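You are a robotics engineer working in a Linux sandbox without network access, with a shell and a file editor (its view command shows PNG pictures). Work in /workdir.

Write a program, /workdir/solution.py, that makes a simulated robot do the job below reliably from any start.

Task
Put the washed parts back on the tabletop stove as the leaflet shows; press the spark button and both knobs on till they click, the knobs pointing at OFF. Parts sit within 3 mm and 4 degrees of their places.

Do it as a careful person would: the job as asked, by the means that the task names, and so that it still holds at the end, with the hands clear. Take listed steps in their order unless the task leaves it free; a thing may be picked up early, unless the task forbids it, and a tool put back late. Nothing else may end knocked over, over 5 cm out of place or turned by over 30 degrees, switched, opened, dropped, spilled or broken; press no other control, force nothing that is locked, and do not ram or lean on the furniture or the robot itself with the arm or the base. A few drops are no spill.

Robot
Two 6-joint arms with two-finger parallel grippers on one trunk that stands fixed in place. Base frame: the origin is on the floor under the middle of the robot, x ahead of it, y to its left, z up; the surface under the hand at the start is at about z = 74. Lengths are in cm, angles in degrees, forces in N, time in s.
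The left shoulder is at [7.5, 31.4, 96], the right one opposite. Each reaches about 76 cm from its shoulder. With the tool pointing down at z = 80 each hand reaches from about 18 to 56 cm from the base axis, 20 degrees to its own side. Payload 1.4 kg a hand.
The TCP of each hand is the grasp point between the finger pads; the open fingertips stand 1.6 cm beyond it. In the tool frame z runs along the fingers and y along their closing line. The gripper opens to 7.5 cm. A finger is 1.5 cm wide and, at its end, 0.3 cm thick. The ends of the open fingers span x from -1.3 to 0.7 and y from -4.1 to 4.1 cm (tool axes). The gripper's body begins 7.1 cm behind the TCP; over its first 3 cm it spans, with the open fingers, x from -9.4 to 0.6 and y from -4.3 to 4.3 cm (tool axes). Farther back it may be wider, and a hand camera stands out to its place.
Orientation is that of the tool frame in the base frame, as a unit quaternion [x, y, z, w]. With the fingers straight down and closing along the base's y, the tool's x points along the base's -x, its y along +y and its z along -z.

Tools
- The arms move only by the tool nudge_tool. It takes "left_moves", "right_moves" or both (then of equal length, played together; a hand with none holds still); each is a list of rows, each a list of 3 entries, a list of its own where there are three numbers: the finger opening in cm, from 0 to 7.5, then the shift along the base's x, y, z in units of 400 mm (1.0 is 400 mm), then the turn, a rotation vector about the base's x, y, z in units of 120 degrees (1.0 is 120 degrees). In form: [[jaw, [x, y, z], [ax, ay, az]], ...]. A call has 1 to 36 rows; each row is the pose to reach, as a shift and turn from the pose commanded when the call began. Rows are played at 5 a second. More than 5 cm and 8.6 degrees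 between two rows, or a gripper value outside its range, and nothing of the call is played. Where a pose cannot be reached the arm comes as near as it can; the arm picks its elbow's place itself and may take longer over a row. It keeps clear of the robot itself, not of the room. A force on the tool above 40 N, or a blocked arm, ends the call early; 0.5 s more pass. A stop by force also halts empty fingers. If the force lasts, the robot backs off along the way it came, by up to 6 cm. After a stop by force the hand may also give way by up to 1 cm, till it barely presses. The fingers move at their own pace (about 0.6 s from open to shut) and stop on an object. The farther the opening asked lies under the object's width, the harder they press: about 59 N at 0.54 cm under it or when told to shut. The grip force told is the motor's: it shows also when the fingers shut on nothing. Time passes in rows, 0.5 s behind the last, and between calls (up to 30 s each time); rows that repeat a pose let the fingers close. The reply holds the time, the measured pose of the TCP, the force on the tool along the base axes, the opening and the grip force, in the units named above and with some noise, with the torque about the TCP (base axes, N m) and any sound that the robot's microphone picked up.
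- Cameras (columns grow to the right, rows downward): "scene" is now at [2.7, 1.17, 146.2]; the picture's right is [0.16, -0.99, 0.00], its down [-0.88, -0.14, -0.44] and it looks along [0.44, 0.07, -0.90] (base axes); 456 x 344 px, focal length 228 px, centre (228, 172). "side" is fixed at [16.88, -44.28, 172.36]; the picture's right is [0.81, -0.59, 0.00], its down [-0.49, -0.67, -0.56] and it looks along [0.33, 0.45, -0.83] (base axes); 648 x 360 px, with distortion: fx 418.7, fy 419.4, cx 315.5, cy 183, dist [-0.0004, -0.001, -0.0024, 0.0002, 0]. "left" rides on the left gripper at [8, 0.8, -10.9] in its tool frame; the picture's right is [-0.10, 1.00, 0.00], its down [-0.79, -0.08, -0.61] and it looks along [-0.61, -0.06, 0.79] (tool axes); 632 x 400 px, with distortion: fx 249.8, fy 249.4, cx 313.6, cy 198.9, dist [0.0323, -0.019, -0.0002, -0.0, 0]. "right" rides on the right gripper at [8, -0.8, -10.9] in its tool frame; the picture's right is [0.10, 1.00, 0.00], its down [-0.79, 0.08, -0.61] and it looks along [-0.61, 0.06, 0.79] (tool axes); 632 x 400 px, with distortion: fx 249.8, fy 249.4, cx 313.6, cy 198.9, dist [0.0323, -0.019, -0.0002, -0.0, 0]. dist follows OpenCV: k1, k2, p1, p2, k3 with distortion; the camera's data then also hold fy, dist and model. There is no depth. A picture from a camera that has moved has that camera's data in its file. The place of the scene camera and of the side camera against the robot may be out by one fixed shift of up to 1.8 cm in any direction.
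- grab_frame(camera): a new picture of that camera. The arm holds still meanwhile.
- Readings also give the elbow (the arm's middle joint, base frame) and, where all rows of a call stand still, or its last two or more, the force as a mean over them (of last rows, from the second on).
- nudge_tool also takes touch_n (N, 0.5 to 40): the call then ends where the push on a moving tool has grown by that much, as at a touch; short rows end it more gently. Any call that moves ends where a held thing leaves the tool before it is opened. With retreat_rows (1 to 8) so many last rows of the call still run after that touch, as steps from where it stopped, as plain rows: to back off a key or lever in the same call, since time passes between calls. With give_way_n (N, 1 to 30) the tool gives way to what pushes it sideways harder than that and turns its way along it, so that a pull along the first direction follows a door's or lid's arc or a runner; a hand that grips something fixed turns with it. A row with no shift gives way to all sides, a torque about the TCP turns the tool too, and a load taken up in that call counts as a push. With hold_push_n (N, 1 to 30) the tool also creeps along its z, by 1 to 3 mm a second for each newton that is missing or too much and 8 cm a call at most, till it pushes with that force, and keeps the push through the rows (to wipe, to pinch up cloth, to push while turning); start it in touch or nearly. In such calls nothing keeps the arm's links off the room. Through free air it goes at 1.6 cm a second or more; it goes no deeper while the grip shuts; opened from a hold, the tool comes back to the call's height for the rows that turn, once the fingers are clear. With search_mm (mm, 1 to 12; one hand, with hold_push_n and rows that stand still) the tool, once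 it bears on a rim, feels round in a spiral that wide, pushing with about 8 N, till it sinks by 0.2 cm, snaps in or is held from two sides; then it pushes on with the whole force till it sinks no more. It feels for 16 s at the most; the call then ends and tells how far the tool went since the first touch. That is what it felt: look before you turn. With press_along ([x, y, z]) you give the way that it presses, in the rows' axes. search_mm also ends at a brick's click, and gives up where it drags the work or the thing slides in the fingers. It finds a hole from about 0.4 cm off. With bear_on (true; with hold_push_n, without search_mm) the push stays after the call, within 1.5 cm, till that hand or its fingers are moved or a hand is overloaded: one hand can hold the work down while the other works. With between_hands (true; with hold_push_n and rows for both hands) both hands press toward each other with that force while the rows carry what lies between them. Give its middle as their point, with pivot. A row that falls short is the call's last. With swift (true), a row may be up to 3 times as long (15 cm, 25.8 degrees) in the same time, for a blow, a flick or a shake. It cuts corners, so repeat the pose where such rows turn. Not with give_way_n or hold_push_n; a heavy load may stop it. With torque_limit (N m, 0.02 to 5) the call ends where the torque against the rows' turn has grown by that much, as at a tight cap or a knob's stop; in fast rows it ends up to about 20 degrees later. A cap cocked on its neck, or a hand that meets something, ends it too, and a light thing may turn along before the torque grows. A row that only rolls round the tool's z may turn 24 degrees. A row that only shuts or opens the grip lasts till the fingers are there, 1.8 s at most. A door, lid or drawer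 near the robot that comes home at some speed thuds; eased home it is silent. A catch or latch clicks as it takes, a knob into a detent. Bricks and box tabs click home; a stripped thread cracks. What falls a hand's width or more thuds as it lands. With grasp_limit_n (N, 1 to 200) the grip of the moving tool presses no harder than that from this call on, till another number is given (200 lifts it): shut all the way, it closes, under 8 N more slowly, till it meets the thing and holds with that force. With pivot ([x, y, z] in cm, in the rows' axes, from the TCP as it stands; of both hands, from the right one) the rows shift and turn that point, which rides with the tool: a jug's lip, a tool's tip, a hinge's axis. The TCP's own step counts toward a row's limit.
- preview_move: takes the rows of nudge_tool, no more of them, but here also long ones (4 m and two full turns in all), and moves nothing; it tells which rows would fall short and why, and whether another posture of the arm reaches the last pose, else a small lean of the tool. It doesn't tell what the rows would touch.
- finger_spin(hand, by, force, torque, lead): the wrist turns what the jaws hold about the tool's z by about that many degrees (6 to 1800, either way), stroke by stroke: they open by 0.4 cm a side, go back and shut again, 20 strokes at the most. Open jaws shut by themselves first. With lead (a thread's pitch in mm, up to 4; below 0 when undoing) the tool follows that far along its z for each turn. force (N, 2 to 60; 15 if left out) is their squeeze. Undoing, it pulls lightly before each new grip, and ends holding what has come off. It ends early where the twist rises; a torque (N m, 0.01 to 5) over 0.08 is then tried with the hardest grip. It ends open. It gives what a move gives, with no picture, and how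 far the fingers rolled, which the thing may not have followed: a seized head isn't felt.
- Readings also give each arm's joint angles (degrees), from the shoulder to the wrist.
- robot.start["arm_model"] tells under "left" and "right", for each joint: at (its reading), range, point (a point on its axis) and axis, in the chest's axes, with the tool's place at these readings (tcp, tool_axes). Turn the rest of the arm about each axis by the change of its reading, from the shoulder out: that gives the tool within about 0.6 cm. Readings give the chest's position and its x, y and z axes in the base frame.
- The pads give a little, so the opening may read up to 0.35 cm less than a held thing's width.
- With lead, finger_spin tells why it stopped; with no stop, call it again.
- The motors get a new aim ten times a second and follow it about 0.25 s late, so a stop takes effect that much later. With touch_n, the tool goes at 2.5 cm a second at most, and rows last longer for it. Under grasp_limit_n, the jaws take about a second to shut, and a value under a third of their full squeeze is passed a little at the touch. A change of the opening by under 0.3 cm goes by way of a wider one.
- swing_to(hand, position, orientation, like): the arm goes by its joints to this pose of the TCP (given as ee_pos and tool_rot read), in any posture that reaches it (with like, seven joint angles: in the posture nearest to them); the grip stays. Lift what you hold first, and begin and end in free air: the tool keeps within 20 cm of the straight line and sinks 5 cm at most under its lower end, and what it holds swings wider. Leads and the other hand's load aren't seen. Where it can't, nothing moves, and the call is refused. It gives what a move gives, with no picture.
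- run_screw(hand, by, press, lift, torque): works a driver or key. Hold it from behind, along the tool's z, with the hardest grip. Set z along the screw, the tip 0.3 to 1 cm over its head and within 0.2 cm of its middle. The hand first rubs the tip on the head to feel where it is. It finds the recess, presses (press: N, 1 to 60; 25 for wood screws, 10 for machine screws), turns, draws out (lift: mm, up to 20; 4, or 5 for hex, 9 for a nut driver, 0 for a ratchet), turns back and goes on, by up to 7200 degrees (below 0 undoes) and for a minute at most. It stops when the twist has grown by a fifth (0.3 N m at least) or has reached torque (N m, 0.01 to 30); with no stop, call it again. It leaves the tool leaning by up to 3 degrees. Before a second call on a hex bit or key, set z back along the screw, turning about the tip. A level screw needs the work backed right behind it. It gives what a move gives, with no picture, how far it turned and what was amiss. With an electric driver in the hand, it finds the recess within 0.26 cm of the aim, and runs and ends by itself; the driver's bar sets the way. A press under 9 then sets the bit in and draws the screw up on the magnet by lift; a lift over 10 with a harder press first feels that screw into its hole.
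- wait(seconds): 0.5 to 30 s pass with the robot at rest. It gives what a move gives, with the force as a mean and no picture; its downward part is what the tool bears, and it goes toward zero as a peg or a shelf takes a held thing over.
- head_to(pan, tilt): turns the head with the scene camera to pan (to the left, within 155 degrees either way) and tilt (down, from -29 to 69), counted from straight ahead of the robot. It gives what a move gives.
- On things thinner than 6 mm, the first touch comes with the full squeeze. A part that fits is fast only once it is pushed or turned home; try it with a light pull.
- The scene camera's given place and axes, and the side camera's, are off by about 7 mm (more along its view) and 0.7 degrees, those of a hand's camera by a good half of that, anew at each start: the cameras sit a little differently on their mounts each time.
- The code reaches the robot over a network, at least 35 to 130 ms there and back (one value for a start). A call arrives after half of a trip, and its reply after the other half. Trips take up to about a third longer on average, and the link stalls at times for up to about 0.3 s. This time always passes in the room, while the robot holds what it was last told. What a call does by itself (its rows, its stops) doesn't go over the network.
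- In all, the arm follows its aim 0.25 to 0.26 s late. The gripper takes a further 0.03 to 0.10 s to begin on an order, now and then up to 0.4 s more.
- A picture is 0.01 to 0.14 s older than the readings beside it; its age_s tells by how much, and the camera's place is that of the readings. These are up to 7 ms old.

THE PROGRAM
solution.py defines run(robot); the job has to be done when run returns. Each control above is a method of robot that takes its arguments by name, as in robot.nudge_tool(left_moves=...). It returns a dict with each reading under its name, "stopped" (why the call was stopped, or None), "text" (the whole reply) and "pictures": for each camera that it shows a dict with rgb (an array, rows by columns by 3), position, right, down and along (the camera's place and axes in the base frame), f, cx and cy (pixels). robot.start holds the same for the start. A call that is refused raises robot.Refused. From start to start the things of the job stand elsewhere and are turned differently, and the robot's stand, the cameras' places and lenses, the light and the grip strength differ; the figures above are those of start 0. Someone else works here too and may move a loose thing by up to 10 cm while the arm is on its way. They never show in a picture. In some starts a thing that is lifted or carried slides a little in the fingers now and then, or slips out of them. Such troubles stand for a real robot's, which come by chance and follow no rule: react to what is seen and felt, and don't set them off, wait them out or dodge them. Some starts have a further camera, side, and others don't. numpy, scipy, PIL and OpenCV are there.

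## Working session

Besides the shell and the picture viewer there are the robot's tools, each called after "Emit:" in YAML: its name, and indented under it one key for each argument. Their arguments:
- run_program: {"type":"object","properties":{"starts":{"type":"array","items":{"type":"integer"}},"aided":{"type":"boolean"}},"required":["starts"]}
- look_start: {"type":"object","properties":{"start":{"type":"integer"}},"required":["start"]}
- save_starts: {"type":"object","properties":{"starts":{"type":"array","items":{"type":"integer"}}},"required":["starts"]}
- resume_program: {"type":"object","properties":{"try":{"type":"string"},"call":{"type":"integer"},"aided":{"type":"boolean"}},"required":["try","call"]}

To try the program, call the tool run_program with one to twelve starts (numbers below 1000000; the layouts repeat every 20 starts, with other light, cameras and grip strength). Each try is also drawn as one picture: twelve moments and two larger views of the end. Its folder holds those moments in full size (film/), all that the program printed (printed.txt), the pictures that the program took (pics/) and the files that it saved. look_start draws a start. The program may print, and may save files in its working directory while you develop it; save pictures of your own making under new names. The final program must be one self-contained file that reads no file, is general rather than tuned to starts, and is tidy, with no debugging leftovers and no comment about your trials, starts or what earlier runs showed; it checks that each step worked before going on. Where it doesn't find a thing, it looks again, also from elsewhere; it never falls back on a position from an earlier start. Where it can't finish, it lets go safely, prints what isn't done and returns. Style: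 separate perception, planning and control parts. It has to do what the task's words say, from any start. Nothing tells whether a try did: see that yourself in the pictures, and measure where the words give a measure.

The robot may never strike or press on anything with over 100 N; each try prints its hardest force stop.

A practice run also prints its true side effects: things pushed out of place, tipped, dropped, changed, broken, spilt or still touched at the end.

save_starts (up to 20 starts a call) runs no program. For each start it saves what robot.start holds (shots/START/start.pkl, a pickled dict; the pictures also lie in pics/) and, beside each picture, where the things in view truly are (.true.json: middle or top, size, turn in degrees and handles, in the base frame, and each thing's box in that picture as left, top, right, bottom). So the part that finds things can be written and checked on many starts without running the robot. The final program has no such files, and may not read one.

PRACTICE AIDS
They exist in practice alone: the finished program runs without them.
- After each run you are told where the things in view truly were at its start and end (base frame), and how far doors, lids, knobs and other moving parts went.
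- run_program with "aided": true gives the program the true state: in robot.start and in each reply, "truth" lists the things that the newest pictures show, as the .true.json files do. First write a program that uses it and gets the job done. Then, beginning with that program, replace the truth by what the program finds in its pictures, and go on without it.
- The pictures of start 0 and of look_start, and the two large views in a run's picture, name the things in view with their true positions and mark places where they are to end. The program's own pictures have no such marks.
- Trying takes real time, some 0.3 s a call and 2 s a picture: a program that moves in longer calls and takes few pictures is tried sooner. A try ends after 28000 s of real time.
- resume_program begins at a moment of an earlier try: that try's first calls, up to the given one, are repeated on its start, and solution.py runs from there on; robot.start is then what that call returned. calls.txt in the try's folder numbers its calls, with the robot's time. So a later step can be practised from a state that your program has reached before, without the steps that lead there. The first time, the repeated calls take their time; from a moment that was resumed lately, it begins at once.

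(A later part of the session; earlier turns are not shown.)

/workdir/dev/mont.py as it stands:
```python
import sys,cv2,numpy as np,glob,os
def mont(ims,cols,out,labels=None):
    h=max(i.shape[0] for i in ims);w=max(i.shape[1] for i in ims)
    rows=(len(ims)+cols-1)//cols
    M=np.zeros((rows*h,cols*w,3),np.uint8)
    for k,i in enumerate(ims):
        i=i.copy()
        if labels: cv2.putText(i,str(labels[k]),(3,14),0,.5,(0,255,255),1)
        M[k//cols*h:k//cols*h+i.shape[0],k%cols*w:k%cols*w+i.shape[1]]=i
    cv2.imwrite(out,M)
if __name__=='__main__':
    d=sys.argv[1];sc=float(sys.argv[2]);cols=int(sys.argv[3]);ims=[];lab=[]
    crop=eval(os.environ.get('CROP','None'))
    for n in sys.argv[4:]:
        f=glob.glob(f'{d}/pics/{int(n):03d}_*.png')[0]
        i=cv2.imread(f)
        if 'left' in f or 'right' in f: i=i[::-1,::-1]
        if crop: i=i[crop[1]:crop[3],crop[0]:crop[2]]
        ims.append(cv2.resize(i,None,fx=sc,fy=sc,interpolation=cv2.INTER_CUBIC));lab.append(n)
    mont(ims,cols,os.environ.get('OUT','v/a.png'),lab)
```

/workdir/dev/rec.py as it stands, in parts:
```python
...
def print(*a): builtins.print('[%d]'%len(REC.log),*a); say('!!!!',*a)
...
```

View /workdir/runs/028_start1006/film.png

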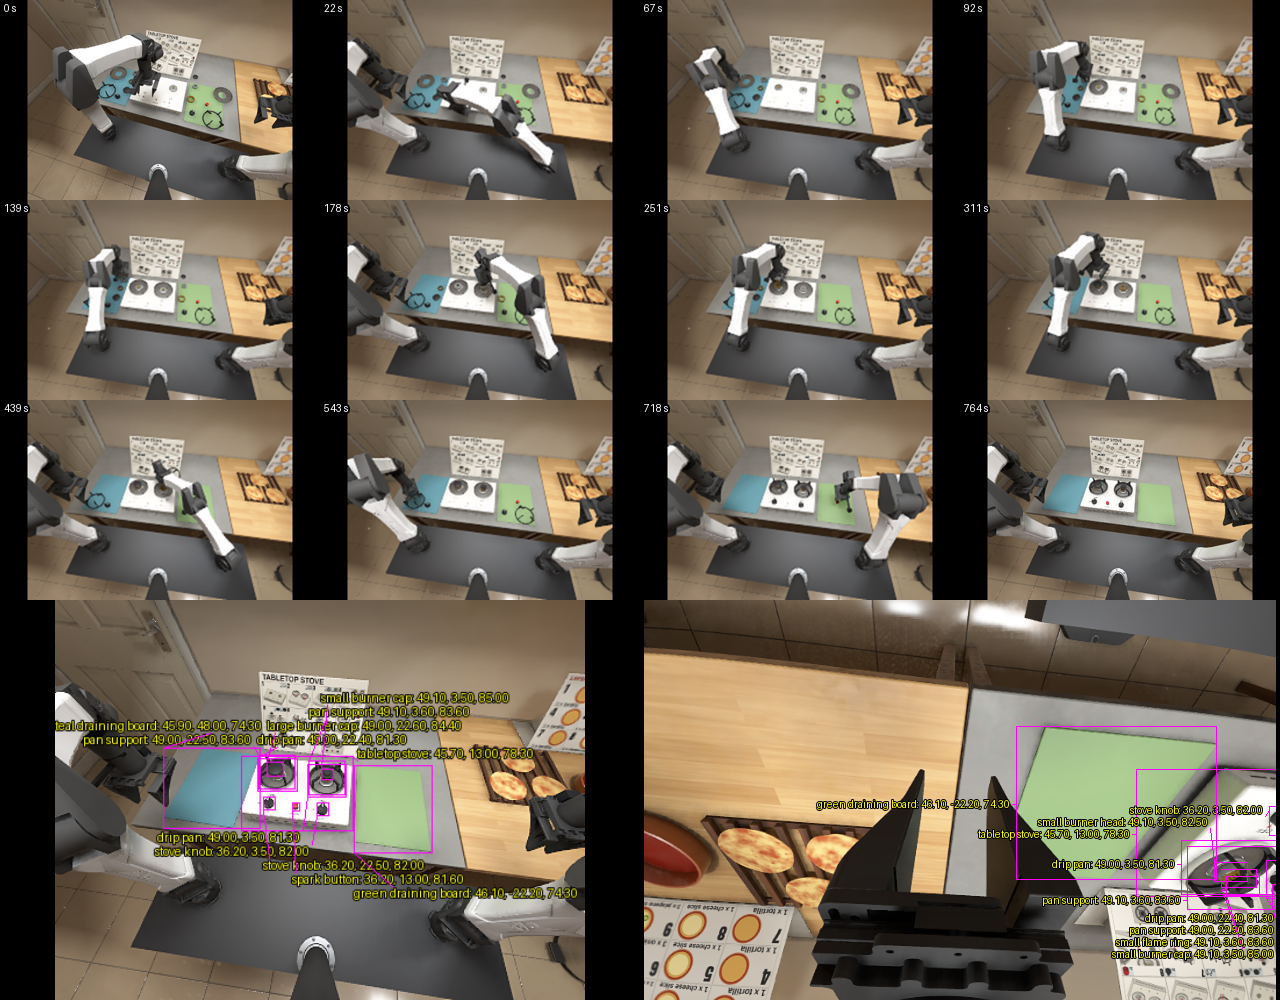

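```bash
cd /workdir && ls runs/028_start1006/pics | grep png | sed 's/.png//' | tr '\n' ' ' | sed 's/_right/r/g; s/_left/l/g'; echo; grep grab runs/028_start1006/calls.txt | awk '{n++; if($2>330&&$2<545) printf "%d:%d(%ds) ",n,$1,$2}'
```

```text
000l 000r 000_scene 000_side 001l 002r 003l 005r 009_scene 013r 016r 018r 021r 023r 027l 030l 033l 036l 040l 042l 045l 048l 051l 053l 060l 064l 068r 070r 072r 075r 078r 082r 084r 089r 092r 097l 100l 102l 106l 109l 111l 114l 118l 123r 125r 127r 130r 133r 135r 138r 141r 144r 146r 148r 151r 154r 158r 164l 166l 169l 175l 178l 180l 182l 185l 187l 190l 193l 196l 198l 200l 203l 206l 208l 210l 214l 218l 220l 222l 224l 226l 230l 232l 234l 239l 242l 248r 251r 253r 258r 263r 266r 268r 270r 273r 276r 278r 280r 287r 294r 299r 301r 303r 306r 308r 310r 313r 316r 318r 320r 326r 333r 335r 339r 342r 344r 346r 348r 350r 353r 355r 357r 360r 362r 365r 370r 373r 375r 380l 384l 386l 388l 394l 396l 398l 402l 405l 409l 411l 413l 416l 419l 421l 424l 429l 432l 436r 438r 440r 443r 448r 450r 452r 454r 457r 461r 463r 469r 472r 475r 477r 483l 485l 487l 490l 492l 494l 499l 503l 505l 507l 510l 512l 514l 517l 520l 522l 525l 529l 532r 535r 537r 540r 542r 544r 548r 552r 556l 558l 561l 
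86:224(334s) 87:229(342s) 88:231(354s) 89:233(356s) 90:235(358s) 91:238(362s) 92:241(369s) 93:243(371s) 94:245(372s) 95:251(378s) 96:258(392s) 97:262(397s) 98:264(402s) 99:266(406s) 100:268(417s) 101:270(419s) 102:272(421s) 103:275(424s) 104:278(431s) 105:280(433s) 106:282(434s) 107:288(439s) 108:294(452s) 109:296(453s) 110:300(459s) 111:302(463s) 112:304(465s) 113:306(467s) 114:308(469s) 115:310(471s) 116:313(474s) 117:315(478s) 118:317(480s) 119:320(483s) 120:322(485s) 121:324(487s) 122:329(492s) 123:332(496s) 124:334(498s) 125:339(512s) 126:342(516s) 127:344(518s) 128:346(520s) 129:352(526s) 130:354(528s) 131:356(530s) 132:360(534s) 133:363(537s) 134:366(544s) 
```

```bash
cd /workdir && python dev/mont.py runs/028_start1006 0.5 4 248 251 253 258 263 266 268 270 273 276 278 280 287 294 299 301 303 306 308 310
```

```text
(no output)
```

View /workdir/v/a.png

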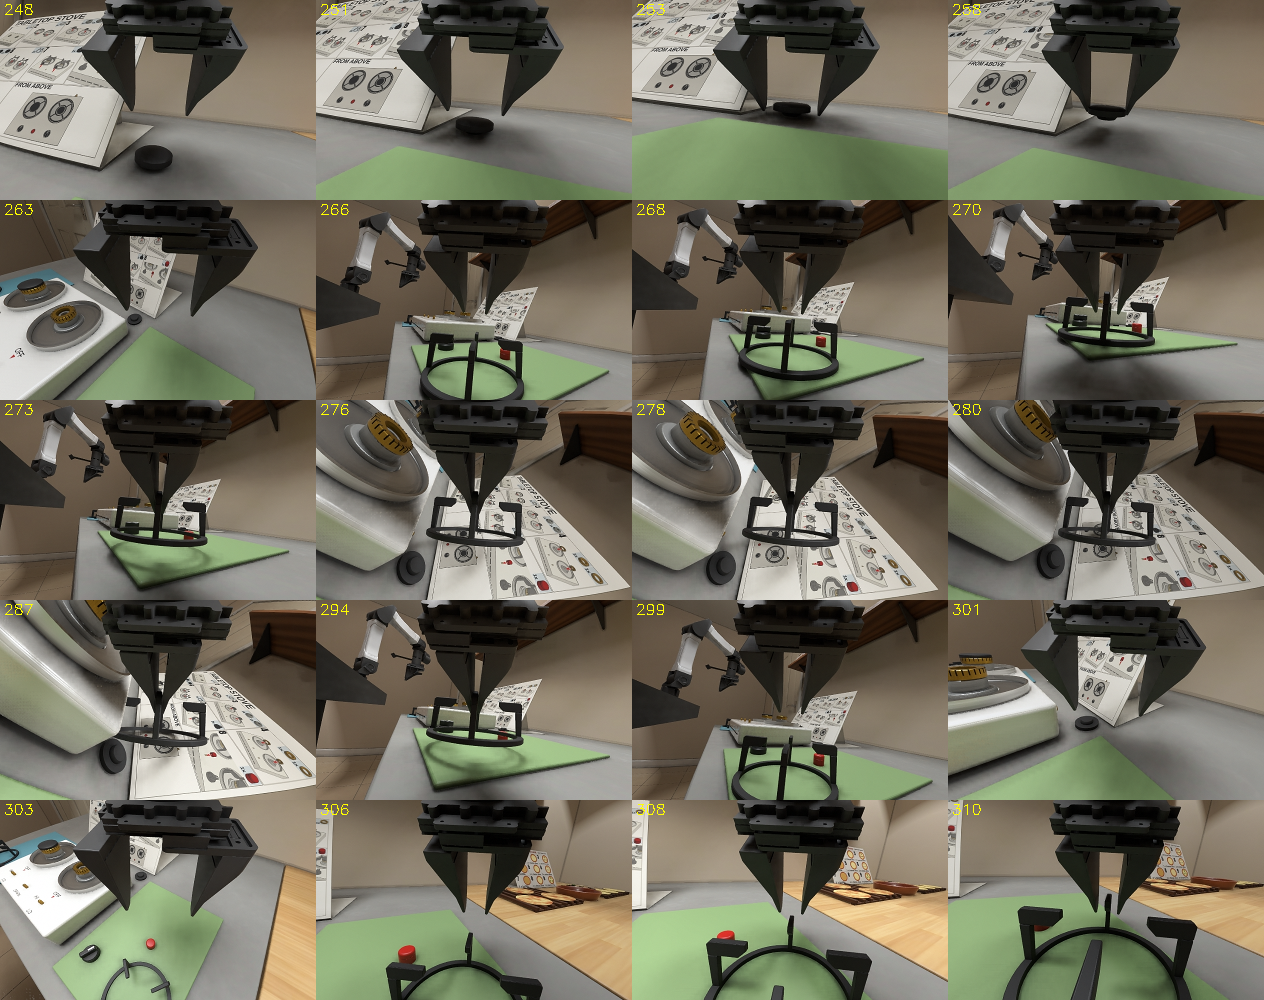

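```bash
cd /workdir && cat runs/*/printed.txt | grep -o "the [a-z ]* has slipped" | sort | uniq -c; ls -d runs/*/ | wc -l; grep -H "TRUE" runs/*/dev.txt | python -c "
import sys,re,collections
c=collections.Counter()
for l in sys.stdin:
    m=re.search(r' t(\d+) z',l)
    if m and int(m[1])>25 and 'admit' in l: c[(l.split('/')[1],l.split('admit')[1].split(' m')[0],m[1])]+=1
print(c)"; CROP="(116,40,516,340)" python dev/mont.py runs/028_start1006 0.78 4 333 335 339 342 346 348 353 357 360 362 365 370 373 375 556 561
```

```text
      8 the drip pan has slipped
      6 the large burner cap has slipped
      6 the large burner head has slipped
      5 the large flame ring has slipped
     11 the pan support has slipped
      5 the small burner cap has slipped
      2 the small burner head has slipped
      3 the small flame ring has slipped
      2 the stove knob has slipped
130
Counter()
```

View /workdir/v/a.png

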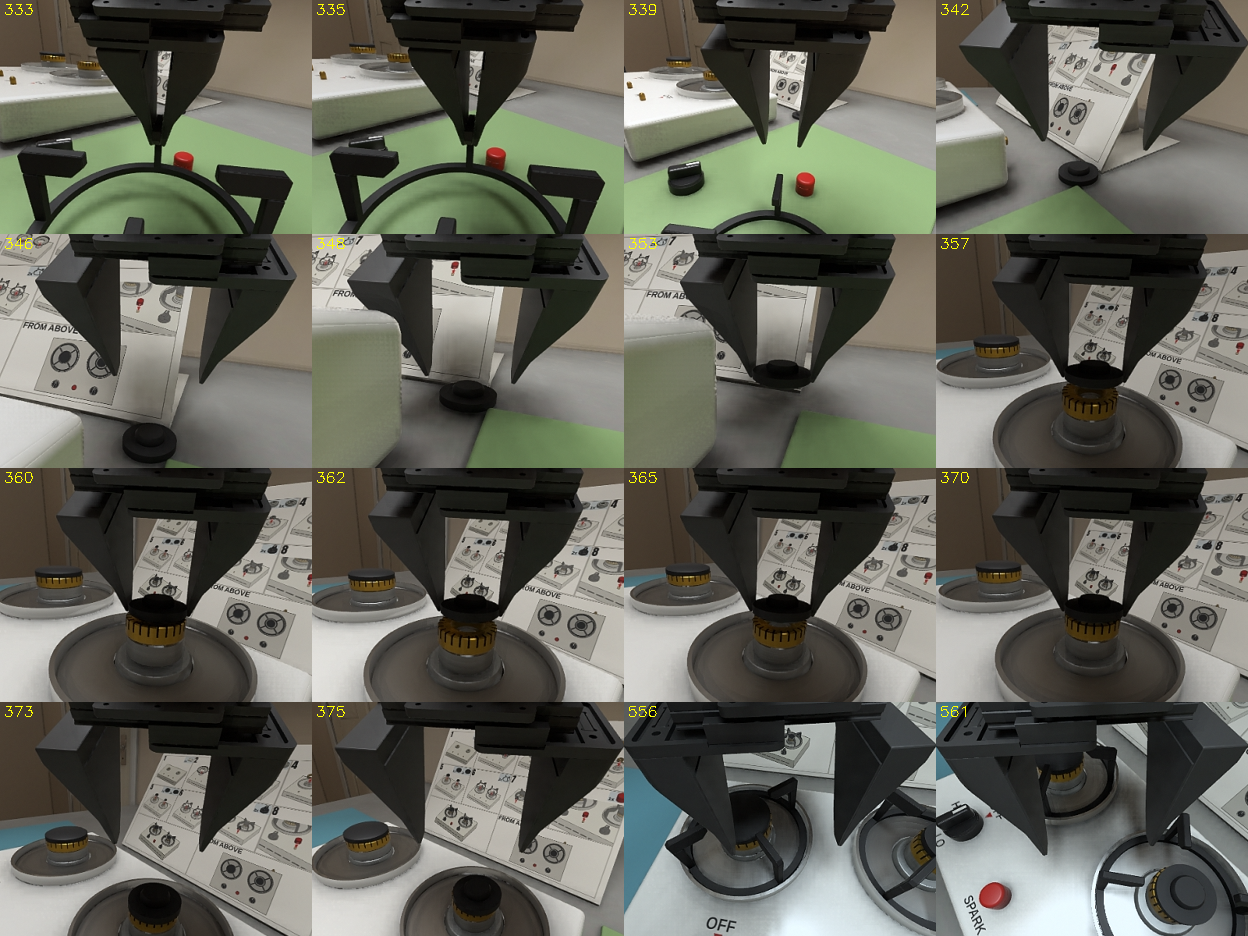

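```bash
cd /workdir && cat src/b_shapes.py; cat dev/aid.py | head -40; cat dev/plan0.py; ls shots | head -50 | tr '\n' ' '; ls shots/6 shots/6/pics
```

```text
# ======================================================================================
# Shapes: solids with the edges that a camera sees on them
# ======================================================================================

class Drum:
    """An upright cylinder, with a bore or without."""

    def __init__(self, radius, z0, z1, bore=0.0, at=(0.0, 0.0)):
        self.radius, self.z0, self.z1, self.bore, self.at = radius, z0, z1, bore, np.array(at)

    def blocks(self, points, eye):
        """For each point, whether the solid stands between it and the eye."""
        ray = eye - points
        rise = np.where(np.abs(ray[:, 2]) < 1e-9, 1e-9, ray[:, 2])
        ta, tb = (self.z0 - points[:, 2]) / rise, (self.z1 - points[:, 2]) / rise
        t0, t1 = np.maximum(np.minimum(ta, tb), 0), np.minimum(np.maximum(ta, tb), 1)
        start, flat = points[:, :2] - self.at, ray[:, :2]
        nearest = np.clip(-(start * flat).sum(1) / np.maximum((flat * flat).sum(1), 1e-9), t0, t1)
        r0, r1, least = (np.hypot(*(start + t[:, None] * flat).T) for t in (t0, t1, nearest))
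        return (t0 < t1) & (least < self.radius) & (np.maximum(r0, r1) > self.bore)

    def surface(self, spacing):
        rings = []
        for r in steps(self.bore, self.radius, spacing):
            a = steps(0, 2 * np.pi, spacing / max(r, spacing))
            for z in steps(self.z0, self.z1, spacing) if r == self.radius else (self.z0, self.z1):
                rings.append(np.c_[r * np.cos(a), r * np.sin(a), 0 * a] + [*self.at, z])
        return np.vstack(rings)


class Block:
    """The convex hull of some corners."""

    def __init__(self, corners, grow=0.0):
        hull = ConvexHull(corners)
        self.triangles = hull.points[hull.simplices]
        self.planes = np.unique(hull.equations.round(6), axis=0) - [0, 0, 0, grow]

    def blocks(self, points, eye):
        a = points @ self.planes[:, :3].T + self.planes[:, 3]
        b = self.planes[:, :3] @ eye + self.planes[:, 3]
        t = a / np.where(np.abs(a - b) < 1e-9, 1e-9, a - b)
        enter = np.where(a > 0, np.where(b > 0, 2.0, t), 0.0).max(1)
        leave = np.where((a <= 0) & (b > 0), t, 1.0).min(1)
        return enter < leave

    def surface(self, spacing):
        patches = []
        for a, b, c in self.triangles:
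            longest = np.linalg.norm([a - b, b - c, c - a], axis=1).max()
            shares = grid(*[steps(0, 1, spacing / longest)] * 2)
            patches.append(a + shares[shares.sum(1) < 1.0001] @ [b - a, c - a])
        points = np.vstack(patches)
        sparse = np.unique((points / spacing).round(), axis=0, return_index=True)[1]
        return np.vstack([points[sparse], np.unique(self.triangles.reshape(-1, 3), axis=0)])


class Shape:
    """Sample points on the edges of a body, and the solids that hide things behind it.

    An edge lies between two faces and may be rounded. `tone` says how the body compares with
    its background along its outline: darker (-1), lighter (1) or either (0).
    """

    SKIN = 0.03

    def __init__(self, tone=0, spacing=0.25):
        self.tone, self.spacing = tone, spacing
        self.solids, self.marks = [], []
        self.edges = np.zeros((0, 18))

    def _add(self, centre, tangent, face0, face1, rounding, length, side=0, weight=1.0, tone=None,
             crease=1.0):
        n = len(centre)
        vectors = [np.broadcast_to(v, (n, 3)) for v in (centre, tangent, face0, face1)]
        numbers = [rounding, side, weight, self.tone if tone is None else tone, length / n, crease]
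        self.edges = np.vstack([self.edges, np.hstack(vectors + [np.tile(numbers, (n, 1))])])
        return self

    def rim(self, radius, z, facing0, facing1, at, **look):
        """A circular edge; its faces look outward (0), up (90), inward (180) or down (-90)."""
        n = int(np.clip(2 * np.pi * radius / self.spacing, 16, 96))
        a = np.linspace(0, 2 * np.pi, n, endpoint=False) + 0.01
        out = np.c_[np.cos(a), np.sin(a), np.zeros(n)]
        f0, f1 = (np.cos(f) * out + np.sin(f) * UP for f in np.radians([facing0, facing1]))
        return self._add(radius * out + [*at, z], np.cross(UP, out), f0, f1, 0.0, 2 * np.pi * radius, **look)

    def line(self, start, end, face0, face1, rounding=0.0, spacing=None, **look):
        start, end, f0, f1 = (np.array(v, float) for v in (start, end, face0, face1))
        length = np.linalg.norm(end - start)
        n = int(max(2, length / (spacing or self.spacing)))
        centre = start + np.outer((np.arange(n) + 0.5) / n, end - start)
        f0, f1 = unit(f0), unit(f1)
        return self._add(centre - rounding * (f0 + f1) / (1 + f0 @ f1), unit(end - start), f0, f1,
                         rounding, length, **look)

    def flanks(self, radius, z0, z1, at, **look):
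        """The two outlines of a cylinder's wall."""
        n = int(max(2, (z1 - z0) / self.spacing))
        axis = np.array([[*at, z] for z in z0 + (z1 - z0) * (np.arange(n) + 0.5) / n])
        for side in (-1, 1):
            self._add(axis, UP, UP, UP, radius, z1 - z0, side, **look)
        return self

    def lathe(self, profile, at=(0.0, 0.0), **look):
        """A turned body. Its section runs anticlockwise through (radius, z, weight as a crease)."""
        r, z, crease = np.array(profile, float).T
        r_next, z_next = np.roll(r, -1), np.roll(z, -1)
        facing = np.degrees(np.arctan2(r - r_next, z_next - z))
        for i in np.flatnonzero(r):
            self.rim(r[i], z[i], facing[i - 1], facing[i], at, crease=crease[i], **look)
            if abs(facing[i]) < 12 and z_next[i] - z[i] > 0.4:
                self.flanks((r[i] + r_next[i]) / 2, z[i], z_next[i], at, **look)
        levels = np.unique(z)
        for z0, z1 in zip(levels, levels[1:]):
            outer, inner = (np.flatnonzero((a <= z0) & (b >= z1))[0] for a, b in ((z, z_next), (z_next, z)))
            radius = np.interp([z0, z1], [z[outer], z_next[outer]], [r[outer], r_next[outer]]).min()
            bore = np.interp([z0, z1], [z_next[inner], z[inner]], [r_next[inner], r[inner]]).max()
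            if radius - bore > 2 * self.SKIN:
                self.solids.append(Drum(radius - self.SKIN, z0 + self.SKIN, z1 - self.SKIN,
                                        bore and bore + self.SKIN, at))
        return self

    def prism(self, outline, thickness, frame, rounding=0.0, **look):
        """A convex outline (x, z; anticlockwise) drawn out along y, then placed by `frame`."""
        outline = np.array(outline, float)
        along = np.roll(outline, -1, 0) - outline
        faces = np.c_[along[:, 1], np.zeros(len(outline)), -along[:, 0]] @ frame[:3, :3].T
        sides = [carry(frame, np.insert(outline, 1, s * thickness / 2, 1)) for s in (-1, 1)]
        for i in range(len(outline)):
            self.line(sides[0][i], sides[1][i], faces[i - 1], faces[i], rounding, **look)
            for s, corners in zip((-1, 1), sides):
                self.line(corners[i - 1], corners[i], faces[i - 1], s * frame[:3, 1], rounding,
                          **look)
        self.solids.append(Block(np.vstack(sides), -self.SKIN - 0.35 * rounding))
        return self

    def blocks(self, points, eye):
        hidden = np.zeros(len(points), bool)
        for solid in self.solids:
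            hidden |= solid.blocks(points, eye)
        return hidden

    @cached_property
    def cloud(self):
        """Points all over the solids."""
        return np.vstack([solid.surface(0.4) for solid in self.solids])

    def facing(self, eye):
        """The edges that face an eye at this place in the shape's frame."""
        e = self.edges
        centre, tangent, face0, face1 = e[:, 0:3], e[:, 3:6], e[:, 6:9], e[:, 9:12]
        rounding, side, weight, tone, length, crease = e[:, 12:].T
        sight = unit(eye - centre)
        seen0, seen1 = (face0 * sight).sum(1) > 0, (face1 * sight).sum(1) > 0
        outline = (seen0 != seen1) | (side != 0)
        middle, grazing = unit(face0 + face1), unit(np.cross(tangent, sight))
        grazing *= np.where(side != 0, side, np.sign((grazing * middle).sum(1)))[:, None]
        points = centre + rounding[:, None] * np.where(outline[:, None], grazing, middle)
        weight = weight * np.where(outline, 1.0, crease)
        keep = np.flatnonzero((outline | (seen0 & seen1)) & (weight > 0))
        keep = keep[~self.blocks(points[keep], eye)]
        return Edges(points[keep], tangent[keep], grazing[keep], weight[keep],
                     (tone * outline)[keep], length[keep], keep)


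@dataclass
class Edges:
    """Edge points of one shape as seen from one place, in the shape's frame."""
    points: np.ndarray
    tangent: np.ndarray
    outward: np.ndarray
    weight: np.ndarray
    tone: np.ndarray
    length: np.ndarray
    index: np.ndarray

    def only(self, keep):
        return Edges(*(values[keep] for values in vars(self).values()))


BYNAME={k.name:k for k in KINDS}
def true_pose(t,boards=()):
    k=BYNAME[t['name']]; c=np.array(t['centre'],float); R=turn(2,t['yaw']+90+(45 if k is SUPPORT else 0))
    if t['tilt'] and boards:
        B=min(boards,key=lambda B:np.linalg.norm(B[:3,3]-c)); l=carry(inverse(B),c)[:2]; i=np.argmax(np.abs(l)-BOARD_HALF)
        out=B[:3,i]*np.sign(l[i]); R=from_rotvec(np.radians(t['tilt'])*np.cross(UP,out))@R
        return pose(R,c-R[:,2]*k.height/2)
    return pose(R,(c[0],c[1],t['foot_top_z'][0]))
def seed(sc,T,parts=True):
    st=[t for t in T if 'tabletop' in t['name']][0]
    sc.stove=upright(*st['centre'][:2],STOVE_TOP,st['yaw']+90)@upright(-.65,0,0)
    sc.boards=[upright(*t['centre'][:2],BOARD_TOP,t['yaw']+90) for t in T if 'board' in t['name']]
    sc.leaflets=[upright(sc.stove[0,3]+27,sc.stove[1,3],TABLE)@pose(turn(1,-59.5))@upright(15,0,0)]
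    if parts: sc.parts=[Part(BYNAME[t['name']],true_pose(t,sc.boards),BYNAME[t['name']].doubt(1+t['tilt']/3,(.2,.2,.1))) for t in T if t['name'] in BYNAME]
exec(open('/workdir/dev/ba.py').read()); exec(open('/workdir/dev/aid.py').read())
import time,json
for n in map(int,sys.argv[1:] or range(20)):
    s=pickle.load(open(f'shots/{n}/start.pkl','rb')); T=json.load(open(f'shots/{n}/pics/000_scene.true.json'))['things']
    sc=Scene(); seed(sc,T); hands=[Hand(h,s,s['pictures'][h]) for h in HANDS]
    for h in hands: h.error.follow(pose(pointing(0),(25,48 if h.name=='left' else -48,100)))
    print('layout',n,len(sc.parts)); t=time.time(); line=[]
    for place in PLACES:
        ps=[p for p in sc.parts if p.kind is place.kind and not p.place]
        if not ps: line.append(place.name+' MISSING'); continue
        part=min(ps,key=lambda p:gap_between(p.pose,sc.goal(place))); txt=place.name.replace('burner ','').replace('left ','L').replace('right ','R')[:12]+':'
        for k in range(3):
            m=plan_move(sc,hands,part,place)
            if not np.isfinite(m.cost): txt+=' NONE'; part.place=place; part.pose=sc.goal(place); break
            h=m.hand; lean=lambda T:np.degrees(np.arccos(-T[2,2]))
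            txt+=' %s%.0f/%.1f'%(h.name[0],lean(m.pick),m.cost)+('t%.0f'%yaw_of(m.turn) if part.kind is KNOB else '')
            try:
                h.width=part.kind.opening
                route(sc,h,raised(m.pick,HOVER)); h.error.follow(h.error.reading_for(m.pick)); h.width=part.kind.width
                h.part=part; h.hold=inverse(m.grip); e=m.goal@m.grip
                route(sc,h,raised(e,HOVER))
            except Mishap: txt+=' NOROUTE'
            h.error.follow(h.error.reading_for(m.goal@m.grip)); h.part=None; part.pose=m.goal
            if m.place: part.place=place; break
            txt+='>(%.0f,%.0f,%.0f)'%tuple(m.goal[:3,3])
        line.append(txt)
    print('  '+' | '.join(line),'%.1fs'%(time.time()-t),flush=True)
0 1 10 11 12 13 14 15 16 17 18 19 2 3 30 4 5 50 56 6 7 70 8 9 shots/6:
pics
start.pkl

shots/6/pics:
000_left.json
000_left.png
000_left.true.json
000_right.json
000_right.png
000_right.true.json
000_scene.json
000_scene.png
000_scene.true.json
000_side.json
000_side.png
000_side.true.json
```

```bash
cd /workdir && CROP="(216,150,416,400)" python dev/mont.py runs/028_start1006 1.25 5 97 100 106 123 125 130 144 146 151 196 198 218 220 346 348
```

```text
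(no output)
```

View /workdir/v/a.png

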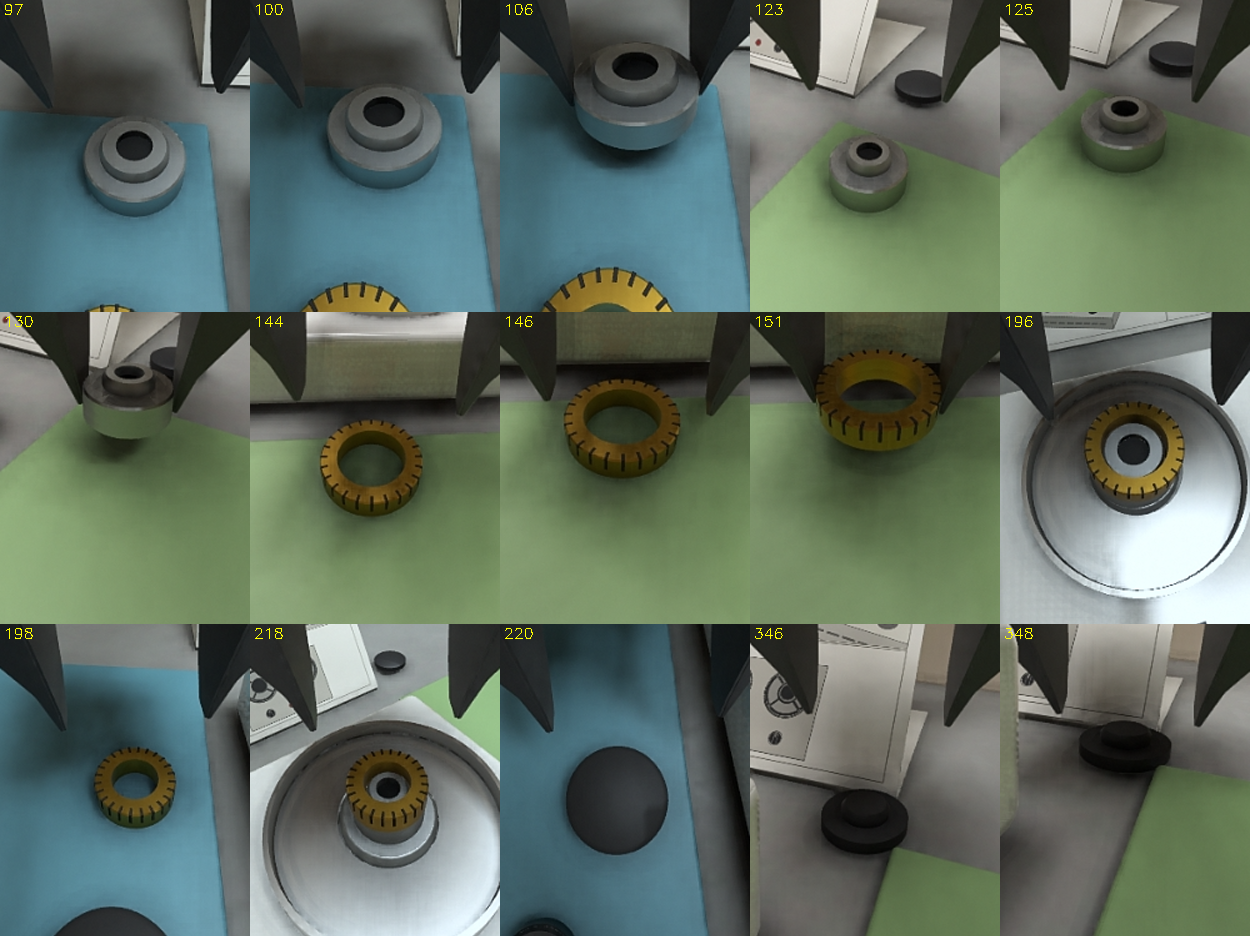

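```bash
cd /workdir; ls; wc -l src/*.py solution.py; cat src/*.py | diff - solution.py && echo same; ls runs | tail -15; nproc
```

```text
dev
dev.txt
pics
runs
shots
solution.py
src
start0
v
   122 src/a_geometry.py
   181 src/b_shapes.py
   268 src/c_models.py
   128 src/d_arm.py
   269 src/e_vision.py
   233 src/f1_scene.py
   156 src/f2_search.py
   363 src/g_planning.py
   111 src/h_control.py
   419 src/i_job.py
  2250 solution.py
  4500 total
same
027_start61
027_start84
027_start92
028_start1000
028_start1001
028_start1002
028_start1003
028_start1004
028_start1005
028_start1006
028_start1007
028_start1008
028_start1009
028_start1010
028_start1011
2
```

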